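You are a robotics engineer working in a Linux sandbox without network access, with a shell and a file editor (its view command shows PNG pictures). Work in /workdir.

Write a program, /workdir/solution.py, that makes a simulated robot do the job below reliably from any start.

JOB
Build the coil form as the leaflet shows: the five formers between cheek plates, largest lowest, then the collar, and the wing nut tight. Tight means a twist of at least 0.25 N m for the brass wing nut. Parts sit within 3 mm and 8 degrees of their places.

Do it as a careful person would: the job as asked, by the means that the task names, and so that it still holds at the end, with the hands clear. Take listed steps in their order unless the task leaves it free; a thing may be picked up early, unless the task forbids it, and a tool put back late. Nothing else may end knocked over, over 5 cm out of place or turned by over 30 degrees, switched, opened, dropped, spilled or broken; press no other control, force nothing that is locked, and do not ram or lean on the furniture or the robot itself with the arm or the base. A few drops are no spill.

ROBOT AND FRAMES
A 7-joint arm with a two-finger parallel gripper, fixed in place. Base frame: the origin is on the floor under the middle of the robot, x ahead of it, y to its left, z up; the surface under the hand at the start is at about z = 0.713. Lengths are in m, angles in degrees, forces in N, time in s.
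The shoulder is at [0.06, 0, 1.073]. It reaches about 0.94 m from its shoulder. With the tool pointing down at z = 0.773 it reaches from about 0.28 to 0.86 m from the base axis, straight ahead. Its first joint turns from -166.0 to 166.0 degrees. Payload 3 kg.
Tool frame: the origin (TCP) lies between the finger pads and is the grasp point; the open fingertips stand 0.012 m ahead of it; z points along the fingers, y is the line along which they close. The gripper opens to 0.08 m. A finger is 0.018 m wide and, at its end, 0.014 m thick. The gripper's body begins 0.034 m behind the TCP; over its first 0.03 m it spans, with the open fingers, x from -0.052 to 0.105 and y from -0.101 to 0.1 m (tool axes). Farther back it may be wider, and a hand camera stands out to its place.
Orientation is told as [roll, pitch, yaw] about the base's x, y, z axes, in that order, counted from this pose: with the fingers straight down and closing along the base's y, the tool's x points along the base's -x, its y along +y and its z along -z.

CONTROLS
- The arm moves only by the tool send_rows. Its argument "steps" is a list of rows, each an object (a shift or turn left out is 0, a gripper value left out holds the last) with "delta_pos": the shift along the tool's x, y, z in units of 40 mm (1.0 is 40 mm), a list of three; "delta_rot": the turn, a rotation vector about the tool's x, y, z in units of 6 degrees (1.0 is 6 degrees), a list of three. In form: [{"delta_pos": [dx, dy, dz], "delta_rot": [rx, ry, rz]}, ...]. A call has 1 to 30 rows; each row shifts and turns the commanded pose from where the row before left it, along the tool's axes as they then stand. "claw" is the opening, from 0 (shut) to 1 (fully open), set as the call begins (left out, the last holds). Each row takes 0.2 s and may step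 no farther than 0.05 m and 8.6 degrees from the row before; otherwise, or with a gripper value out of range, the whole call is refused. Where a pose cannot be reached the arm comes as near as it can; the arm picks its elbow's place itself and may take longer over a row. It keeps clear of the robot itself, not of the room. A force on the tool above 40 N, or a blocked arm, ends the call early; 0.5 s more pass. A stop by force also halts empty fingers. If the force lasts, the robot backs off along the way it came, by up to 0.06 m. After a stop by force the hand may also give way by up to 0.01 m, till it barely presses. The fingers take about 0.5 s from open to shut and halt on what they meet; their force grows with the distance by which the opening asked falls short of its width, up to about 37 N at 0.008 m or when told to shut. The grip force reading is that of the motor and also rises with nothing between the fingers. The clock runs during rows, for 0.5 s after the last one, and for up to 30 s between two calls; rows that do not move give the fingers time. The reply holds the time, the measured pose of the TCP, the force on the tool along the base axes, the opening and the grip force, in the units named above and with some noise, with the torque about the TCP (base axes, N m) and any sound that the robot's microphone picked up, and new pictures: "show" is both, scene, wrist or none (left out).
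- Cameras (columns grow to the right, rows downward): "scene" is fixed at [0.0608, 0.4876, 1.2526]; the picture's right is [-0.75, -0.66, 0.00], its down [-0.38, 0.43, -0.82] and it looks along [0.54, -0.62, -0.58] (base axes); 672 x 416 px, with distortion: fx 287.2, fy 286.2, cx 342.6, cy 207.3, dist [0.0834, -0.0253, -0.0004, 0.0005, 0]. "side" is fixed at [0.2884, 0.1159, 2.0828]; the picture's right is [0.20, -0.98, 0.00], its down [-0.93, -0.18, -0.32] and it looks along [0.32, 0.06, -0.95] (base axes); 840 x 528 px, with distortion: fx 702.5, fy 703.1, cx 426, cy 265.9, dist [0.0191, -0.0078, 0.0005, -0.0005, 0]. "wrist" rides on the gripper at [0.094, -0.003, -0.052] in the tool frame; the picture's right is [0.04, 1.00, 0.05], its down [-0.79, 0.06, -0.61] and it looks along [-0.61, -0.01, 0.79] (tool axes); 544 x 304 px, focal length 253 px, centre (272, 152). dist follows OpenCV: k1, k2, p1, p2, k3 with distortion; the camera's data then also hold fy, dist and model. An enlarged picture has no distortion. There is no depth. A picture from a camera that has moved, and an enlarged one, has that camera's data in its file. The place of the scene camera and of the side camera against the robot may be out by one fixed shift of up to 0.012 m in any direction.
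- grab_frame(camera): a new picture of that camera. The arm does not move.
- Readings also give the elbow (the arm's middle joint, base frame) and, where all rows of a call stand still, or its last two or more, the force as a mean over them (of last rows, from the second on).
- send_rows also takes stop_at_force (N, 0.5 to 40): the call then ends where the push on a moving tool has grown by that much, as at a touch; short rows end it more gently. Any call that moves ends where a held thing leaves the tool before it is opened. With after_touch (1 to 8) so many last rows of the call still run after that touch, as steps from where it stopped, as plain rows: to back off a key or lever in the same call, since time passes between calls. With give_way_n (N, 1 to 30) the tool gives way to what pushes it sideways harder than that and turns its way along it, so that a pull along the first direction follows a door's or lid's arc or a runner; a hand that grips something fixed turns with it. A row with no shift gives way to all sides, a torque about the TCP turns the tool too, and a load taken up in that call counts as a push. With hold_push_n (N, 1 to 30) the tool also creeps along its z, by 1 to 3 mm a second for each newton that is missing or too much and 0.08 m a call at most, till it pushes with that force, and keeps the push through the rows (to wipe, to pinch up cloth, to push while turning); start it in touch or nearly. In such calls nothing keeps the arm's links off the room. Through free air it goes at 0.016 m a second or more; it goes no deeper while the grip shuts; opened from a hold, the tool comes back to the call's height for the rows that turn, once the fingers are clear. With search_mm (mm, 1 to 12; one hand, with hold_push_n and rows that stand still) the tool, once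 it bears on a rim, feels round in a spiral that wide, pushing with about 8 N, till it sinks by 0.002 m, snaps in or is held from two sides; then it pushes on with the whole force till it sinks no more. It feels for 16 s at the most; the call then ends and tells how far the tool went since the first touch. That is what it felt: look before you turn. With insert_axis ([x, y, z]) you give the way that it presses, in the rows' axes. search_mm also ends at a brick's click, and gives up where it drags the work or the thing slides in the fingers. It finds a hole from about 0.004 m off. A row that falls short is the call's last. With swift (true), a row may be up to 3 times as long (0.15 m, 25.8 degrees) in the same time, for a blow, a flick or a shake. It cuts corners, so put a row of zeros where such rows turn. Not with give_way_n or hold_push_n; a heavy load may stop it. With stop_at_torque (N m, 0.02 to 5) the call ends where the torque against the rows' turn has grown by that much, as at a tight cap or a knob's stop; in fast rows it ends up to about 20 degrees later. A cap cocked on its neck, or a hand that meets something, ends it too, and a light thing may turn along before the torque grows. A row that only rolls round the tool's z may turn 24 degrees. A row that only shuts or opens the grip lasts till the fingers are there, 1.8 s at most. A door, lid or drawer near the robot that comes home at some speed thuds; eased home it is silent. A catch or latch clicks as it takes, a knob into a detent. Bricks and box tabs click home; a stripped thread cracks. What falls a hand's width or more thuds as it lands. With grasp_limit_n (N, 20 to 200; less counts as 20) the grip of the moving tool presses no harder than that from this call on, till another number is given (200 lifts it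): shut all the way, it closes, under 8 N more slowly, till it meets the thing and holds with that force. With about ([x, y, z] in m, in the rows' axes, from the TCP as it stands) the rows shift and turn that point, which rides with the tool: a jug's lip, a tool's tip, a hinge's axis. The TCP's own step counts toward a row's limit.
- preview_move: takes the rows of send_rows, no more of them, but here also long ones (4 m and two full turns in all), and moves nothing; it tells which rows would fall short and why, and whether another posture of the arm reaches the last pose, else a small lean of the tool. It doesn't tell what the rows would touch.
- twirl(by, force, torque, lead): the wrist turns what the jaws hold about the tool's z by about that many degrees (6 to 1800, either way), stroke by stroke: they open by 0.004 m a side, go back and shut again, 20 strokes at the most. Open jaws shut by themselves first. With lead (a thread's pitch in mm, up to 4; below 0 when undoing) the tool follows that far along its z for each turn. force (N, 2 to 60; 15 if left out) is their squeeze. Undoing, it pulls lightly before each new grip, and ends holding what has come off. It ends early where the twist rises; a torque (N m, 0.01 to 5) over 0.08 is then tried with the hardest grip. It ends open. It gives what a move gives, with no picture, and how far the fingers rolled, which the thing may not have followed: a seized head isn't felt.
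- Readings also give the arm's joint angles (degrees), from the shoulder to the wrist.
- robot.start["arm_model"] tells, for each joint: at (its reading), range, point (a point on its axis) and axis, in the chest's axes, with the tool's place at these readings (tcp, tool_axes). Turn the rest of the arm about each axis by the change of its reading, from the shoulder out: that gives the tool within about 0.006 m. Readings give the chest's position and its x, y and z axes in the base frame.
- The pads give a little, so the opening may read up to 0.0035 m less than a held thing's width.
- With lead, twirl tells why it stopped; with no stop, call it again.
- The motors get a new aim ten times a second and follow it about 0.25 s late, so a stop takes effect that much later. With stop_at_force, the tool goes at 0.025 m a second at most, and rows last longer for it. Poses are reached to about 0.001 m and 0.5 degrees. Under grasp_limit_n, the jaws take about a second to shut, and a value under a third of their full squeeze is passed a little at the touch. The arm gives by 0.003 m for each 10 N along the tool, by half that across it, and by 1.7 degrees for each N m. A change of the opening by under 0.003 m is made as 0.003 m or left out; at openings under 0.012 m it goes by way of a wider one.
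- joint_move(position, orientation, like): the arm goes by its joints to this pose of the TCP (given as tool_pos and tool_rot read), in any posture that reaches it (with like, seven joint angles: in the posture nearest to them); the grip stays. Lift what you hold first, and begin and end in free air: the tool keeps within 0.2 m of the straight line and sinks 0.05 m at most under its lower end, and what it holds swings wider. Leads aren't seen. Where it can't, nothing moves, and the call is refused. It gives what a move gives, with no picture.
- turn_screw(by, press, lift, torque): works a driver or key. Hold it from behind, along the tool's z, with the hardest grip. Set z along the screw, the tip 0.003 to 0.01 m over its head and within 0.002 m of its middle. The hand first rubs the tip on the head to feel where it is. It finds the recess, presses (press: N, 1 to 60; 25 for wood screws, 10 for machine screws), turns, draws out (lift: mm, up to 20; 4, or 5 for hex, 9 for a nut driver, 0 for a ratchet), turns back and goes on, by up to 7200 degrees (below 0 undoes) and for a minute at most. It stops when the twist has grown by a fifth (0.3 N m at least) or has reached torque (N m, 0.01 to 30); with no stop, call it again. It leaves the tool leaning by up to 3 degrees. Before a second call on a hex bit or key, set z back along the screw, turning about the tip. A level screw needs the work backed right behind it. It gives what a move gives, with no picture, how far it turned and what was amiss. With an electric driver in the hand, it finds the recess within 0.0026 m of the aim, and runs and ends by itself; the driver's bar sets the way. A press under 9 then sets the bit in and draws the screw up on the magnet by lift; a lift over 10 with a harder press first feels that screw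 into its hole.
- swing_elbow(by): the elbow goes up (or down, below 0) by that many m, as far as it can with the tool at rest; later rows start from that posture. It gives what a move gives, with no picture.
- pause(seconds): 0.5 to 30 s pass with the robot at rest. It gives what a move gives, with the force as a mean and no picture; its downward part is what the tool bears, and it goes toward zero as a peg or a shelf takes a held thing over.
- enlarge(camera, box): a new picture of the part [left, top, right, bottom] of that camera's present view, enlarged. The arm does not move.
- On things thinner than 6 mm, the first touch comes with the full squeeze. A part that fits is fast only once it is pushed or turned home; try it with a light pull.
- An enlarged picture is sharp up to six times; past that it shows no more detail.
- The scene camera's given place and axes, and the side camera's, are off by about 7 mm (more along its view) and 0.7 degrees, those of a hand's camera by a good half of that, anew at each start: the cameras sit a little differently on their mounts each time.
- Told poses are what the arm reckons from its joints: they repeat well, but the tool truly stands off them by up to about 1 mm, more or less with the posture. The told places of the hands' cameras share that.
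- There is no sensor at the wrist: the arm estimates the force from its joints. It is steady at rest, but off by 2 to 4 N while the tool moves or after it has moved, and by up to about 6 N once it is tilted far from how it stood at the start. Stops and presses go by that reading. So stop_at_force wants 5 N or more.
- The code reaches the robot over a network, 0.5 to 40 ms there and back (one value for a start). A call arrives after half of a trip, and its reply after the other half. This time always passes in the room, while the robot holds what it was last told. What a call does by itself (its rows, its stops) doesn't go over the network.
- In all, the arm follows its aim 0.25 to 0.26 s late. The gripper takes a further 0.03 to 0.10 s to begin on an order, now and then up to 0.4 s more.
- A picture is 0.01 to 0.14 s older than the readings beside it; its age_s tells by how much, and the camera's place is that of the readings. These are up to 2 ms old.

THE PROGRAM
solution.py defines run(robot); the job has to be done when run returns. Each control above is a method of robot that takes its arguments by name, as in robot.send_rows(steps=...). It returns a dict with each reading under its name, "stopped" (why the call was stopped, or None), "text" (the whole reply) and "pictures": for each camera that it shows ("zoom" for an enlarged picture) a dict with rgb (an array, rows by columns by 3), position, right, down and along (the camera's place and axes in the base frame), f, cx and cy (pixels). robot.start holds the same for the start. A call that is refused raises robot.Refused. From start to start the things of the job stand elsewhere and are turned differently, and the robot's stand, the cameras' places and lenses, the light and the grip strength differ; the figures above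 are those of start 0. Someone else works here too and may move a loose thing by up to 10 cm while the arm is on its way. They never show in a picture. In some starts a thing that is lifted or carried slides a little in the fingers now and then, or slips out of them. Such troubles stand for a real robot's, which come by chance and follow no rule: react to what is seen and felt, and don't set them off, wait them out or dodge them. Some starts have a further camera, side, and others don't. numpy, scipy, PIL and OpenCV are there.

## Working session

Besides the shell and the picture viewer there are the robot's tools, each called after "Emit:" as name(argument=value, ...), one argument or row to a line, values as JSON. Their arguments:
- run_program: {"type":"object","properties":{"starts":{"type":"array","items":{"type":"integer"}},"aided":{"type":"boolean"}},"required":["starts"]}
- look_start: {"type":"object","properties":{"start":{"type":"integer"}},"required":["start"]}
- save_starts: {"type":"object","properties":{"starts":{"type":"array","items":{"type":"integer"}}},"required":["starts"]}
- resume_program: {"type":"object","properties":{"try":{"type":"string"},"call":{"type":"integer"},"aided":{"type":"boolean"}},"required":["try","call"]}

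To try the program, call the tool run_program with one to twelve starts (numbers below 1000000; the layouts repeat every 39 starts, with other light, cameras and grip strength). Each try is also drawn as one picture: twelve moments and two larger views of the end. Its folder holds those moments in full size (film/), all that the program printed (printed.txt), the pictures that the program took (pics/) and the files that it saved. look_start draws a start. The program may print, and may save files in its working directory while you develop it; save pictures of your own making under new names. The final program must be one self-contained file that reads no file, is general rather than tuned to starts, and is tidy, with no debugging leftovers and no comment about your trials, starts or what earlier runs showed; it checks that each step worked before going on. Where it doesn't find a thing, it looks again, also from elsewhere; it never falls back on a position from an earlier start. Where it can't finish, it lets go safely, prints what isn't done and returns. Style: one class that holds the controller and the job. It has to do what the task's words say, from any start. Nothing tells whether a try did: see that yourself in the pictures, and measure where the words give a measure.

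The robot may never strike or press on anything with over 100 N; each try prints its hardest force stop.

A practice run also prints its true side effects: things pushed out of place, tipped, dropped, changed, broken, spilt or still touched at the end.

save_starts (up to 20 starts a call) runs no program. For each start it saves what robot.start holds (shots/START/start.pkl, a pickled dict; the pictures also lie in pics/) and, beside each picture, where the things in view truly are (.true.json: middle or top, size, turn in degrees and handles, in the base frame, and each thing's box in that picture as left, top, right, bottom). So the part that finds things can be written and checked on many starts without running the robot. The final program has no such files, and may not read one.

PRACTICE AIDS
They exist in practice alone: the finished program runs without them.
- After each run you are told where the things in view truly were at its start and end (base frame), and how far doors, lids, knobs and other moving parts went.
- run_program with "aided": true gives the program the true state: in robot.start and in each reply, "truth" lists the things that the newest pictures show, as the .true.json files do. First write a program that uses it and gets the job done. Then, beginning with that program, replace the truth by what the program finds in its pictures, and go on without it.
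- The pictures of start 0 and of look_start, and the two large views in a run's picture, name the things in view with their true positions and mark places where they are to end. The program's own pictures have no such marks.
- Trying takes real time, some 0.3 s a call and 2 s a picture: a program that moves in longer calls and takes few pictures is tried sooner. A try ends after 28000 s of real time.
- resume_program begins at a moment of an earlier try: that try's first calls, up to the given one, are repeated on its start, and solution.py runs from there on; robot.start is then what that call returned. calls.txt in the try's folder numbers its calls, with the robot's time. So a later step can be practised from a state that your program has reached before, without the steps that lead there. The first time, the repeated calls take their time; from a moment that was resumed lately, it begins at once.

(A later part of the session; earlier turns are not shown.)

View /workdir/runs/079_start845886/film.png

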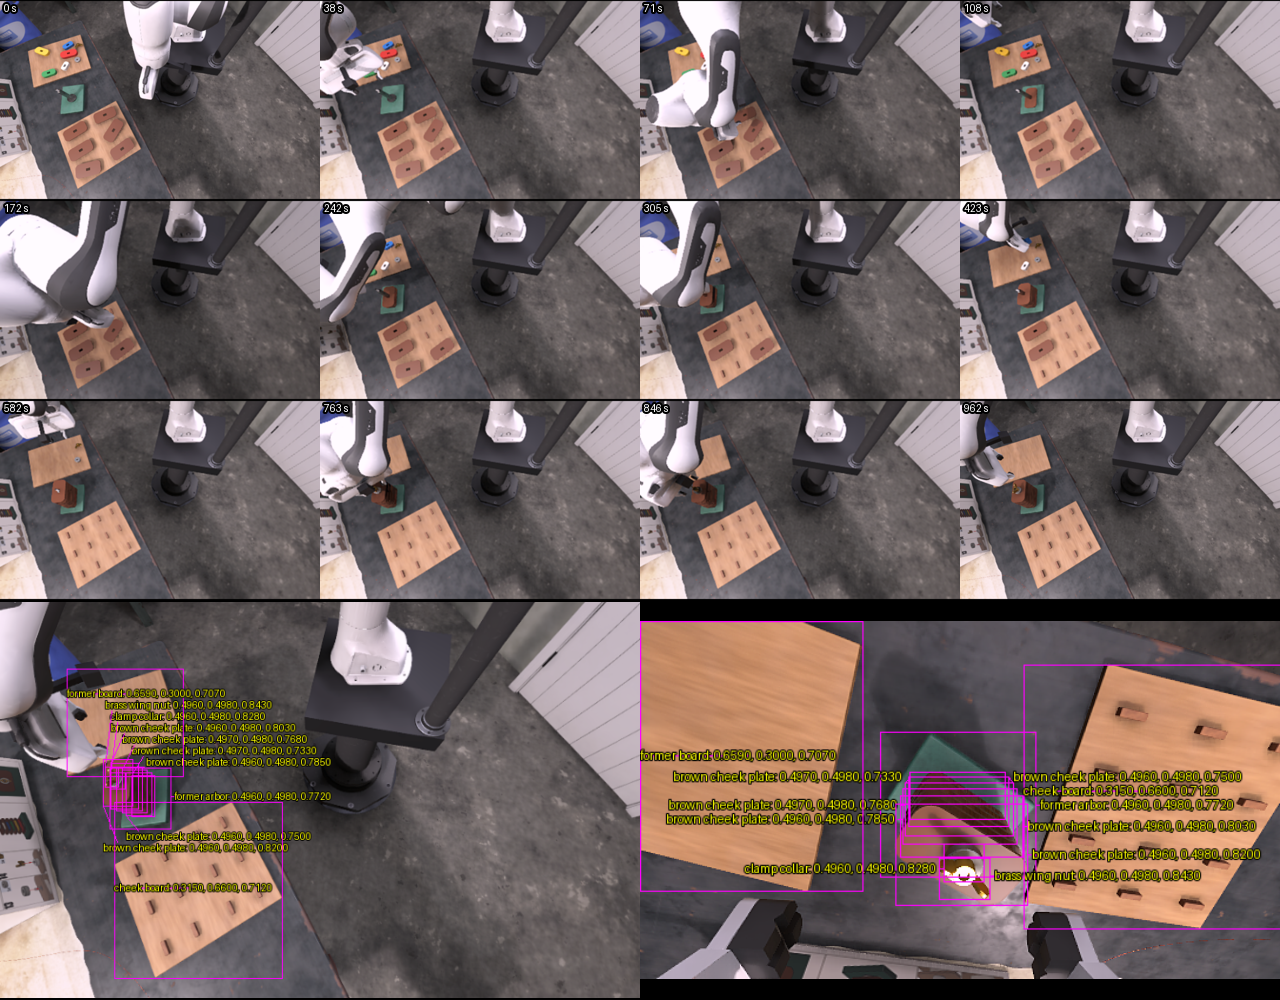

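View /workdir/runs/079_start738147/film.png

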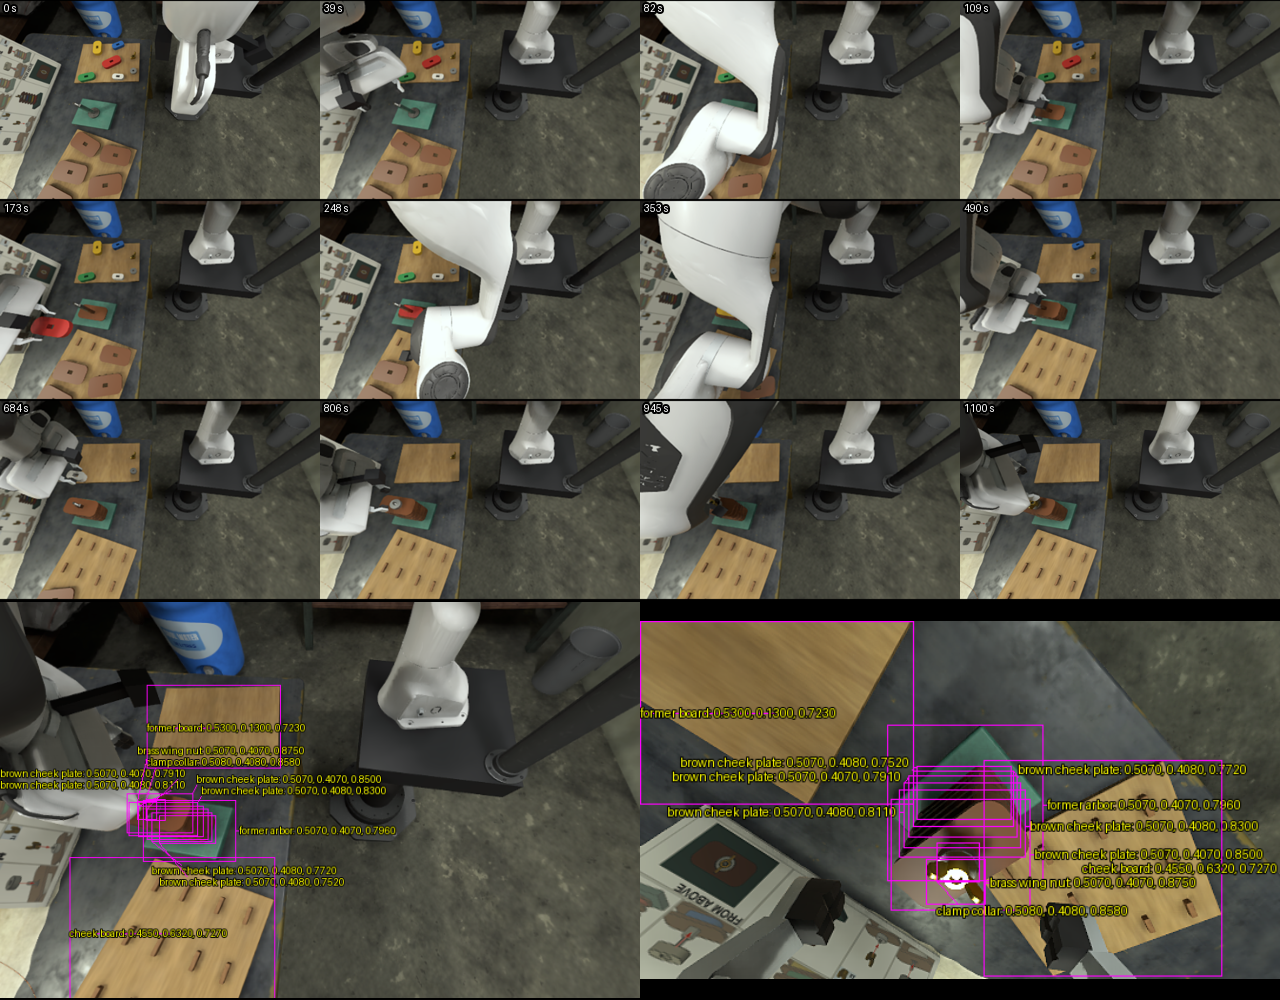

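View /workdir/runs/079_start482149/film.png

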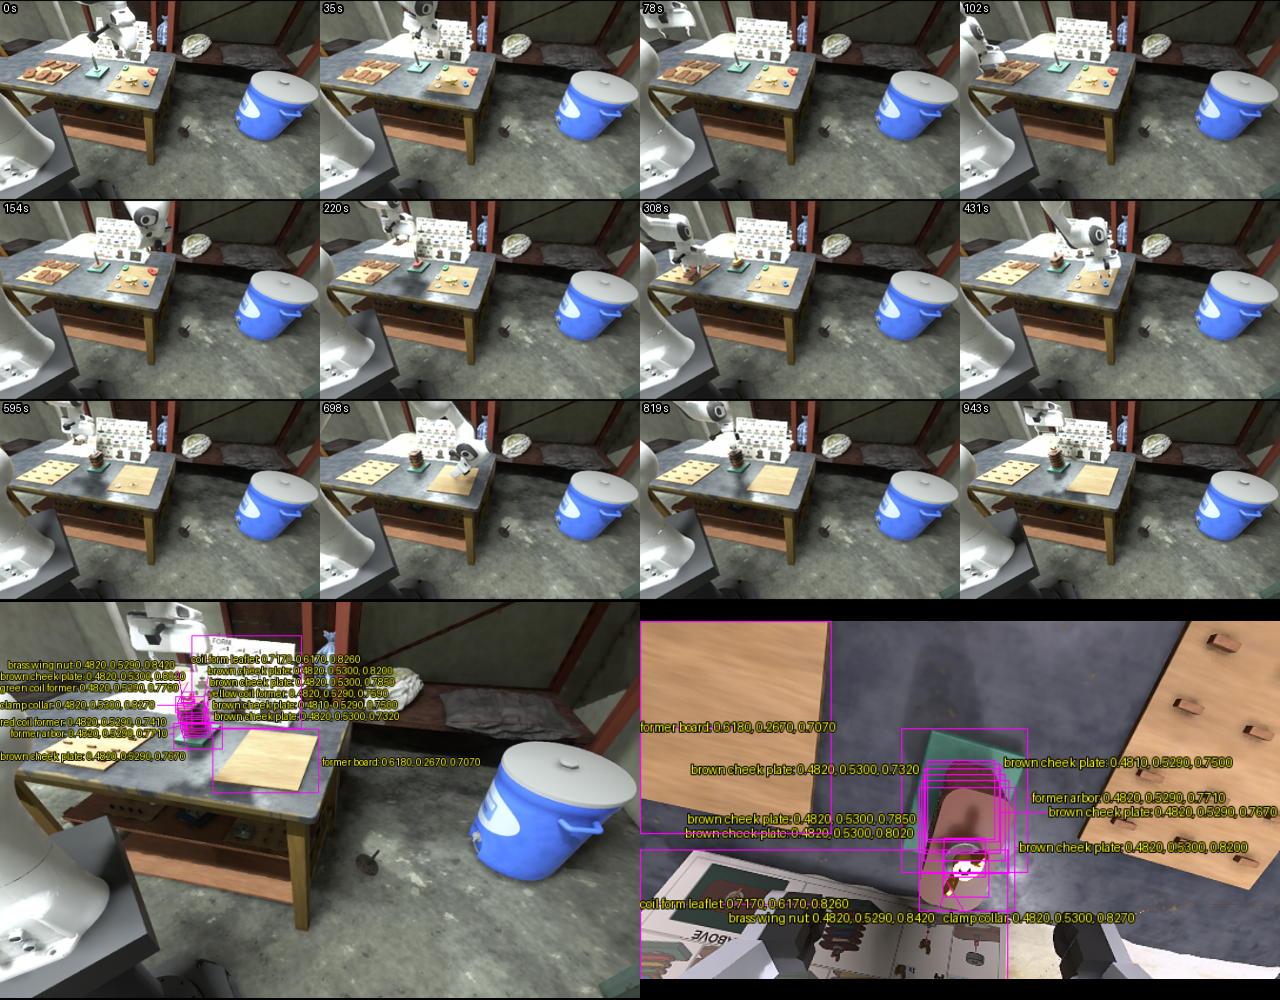

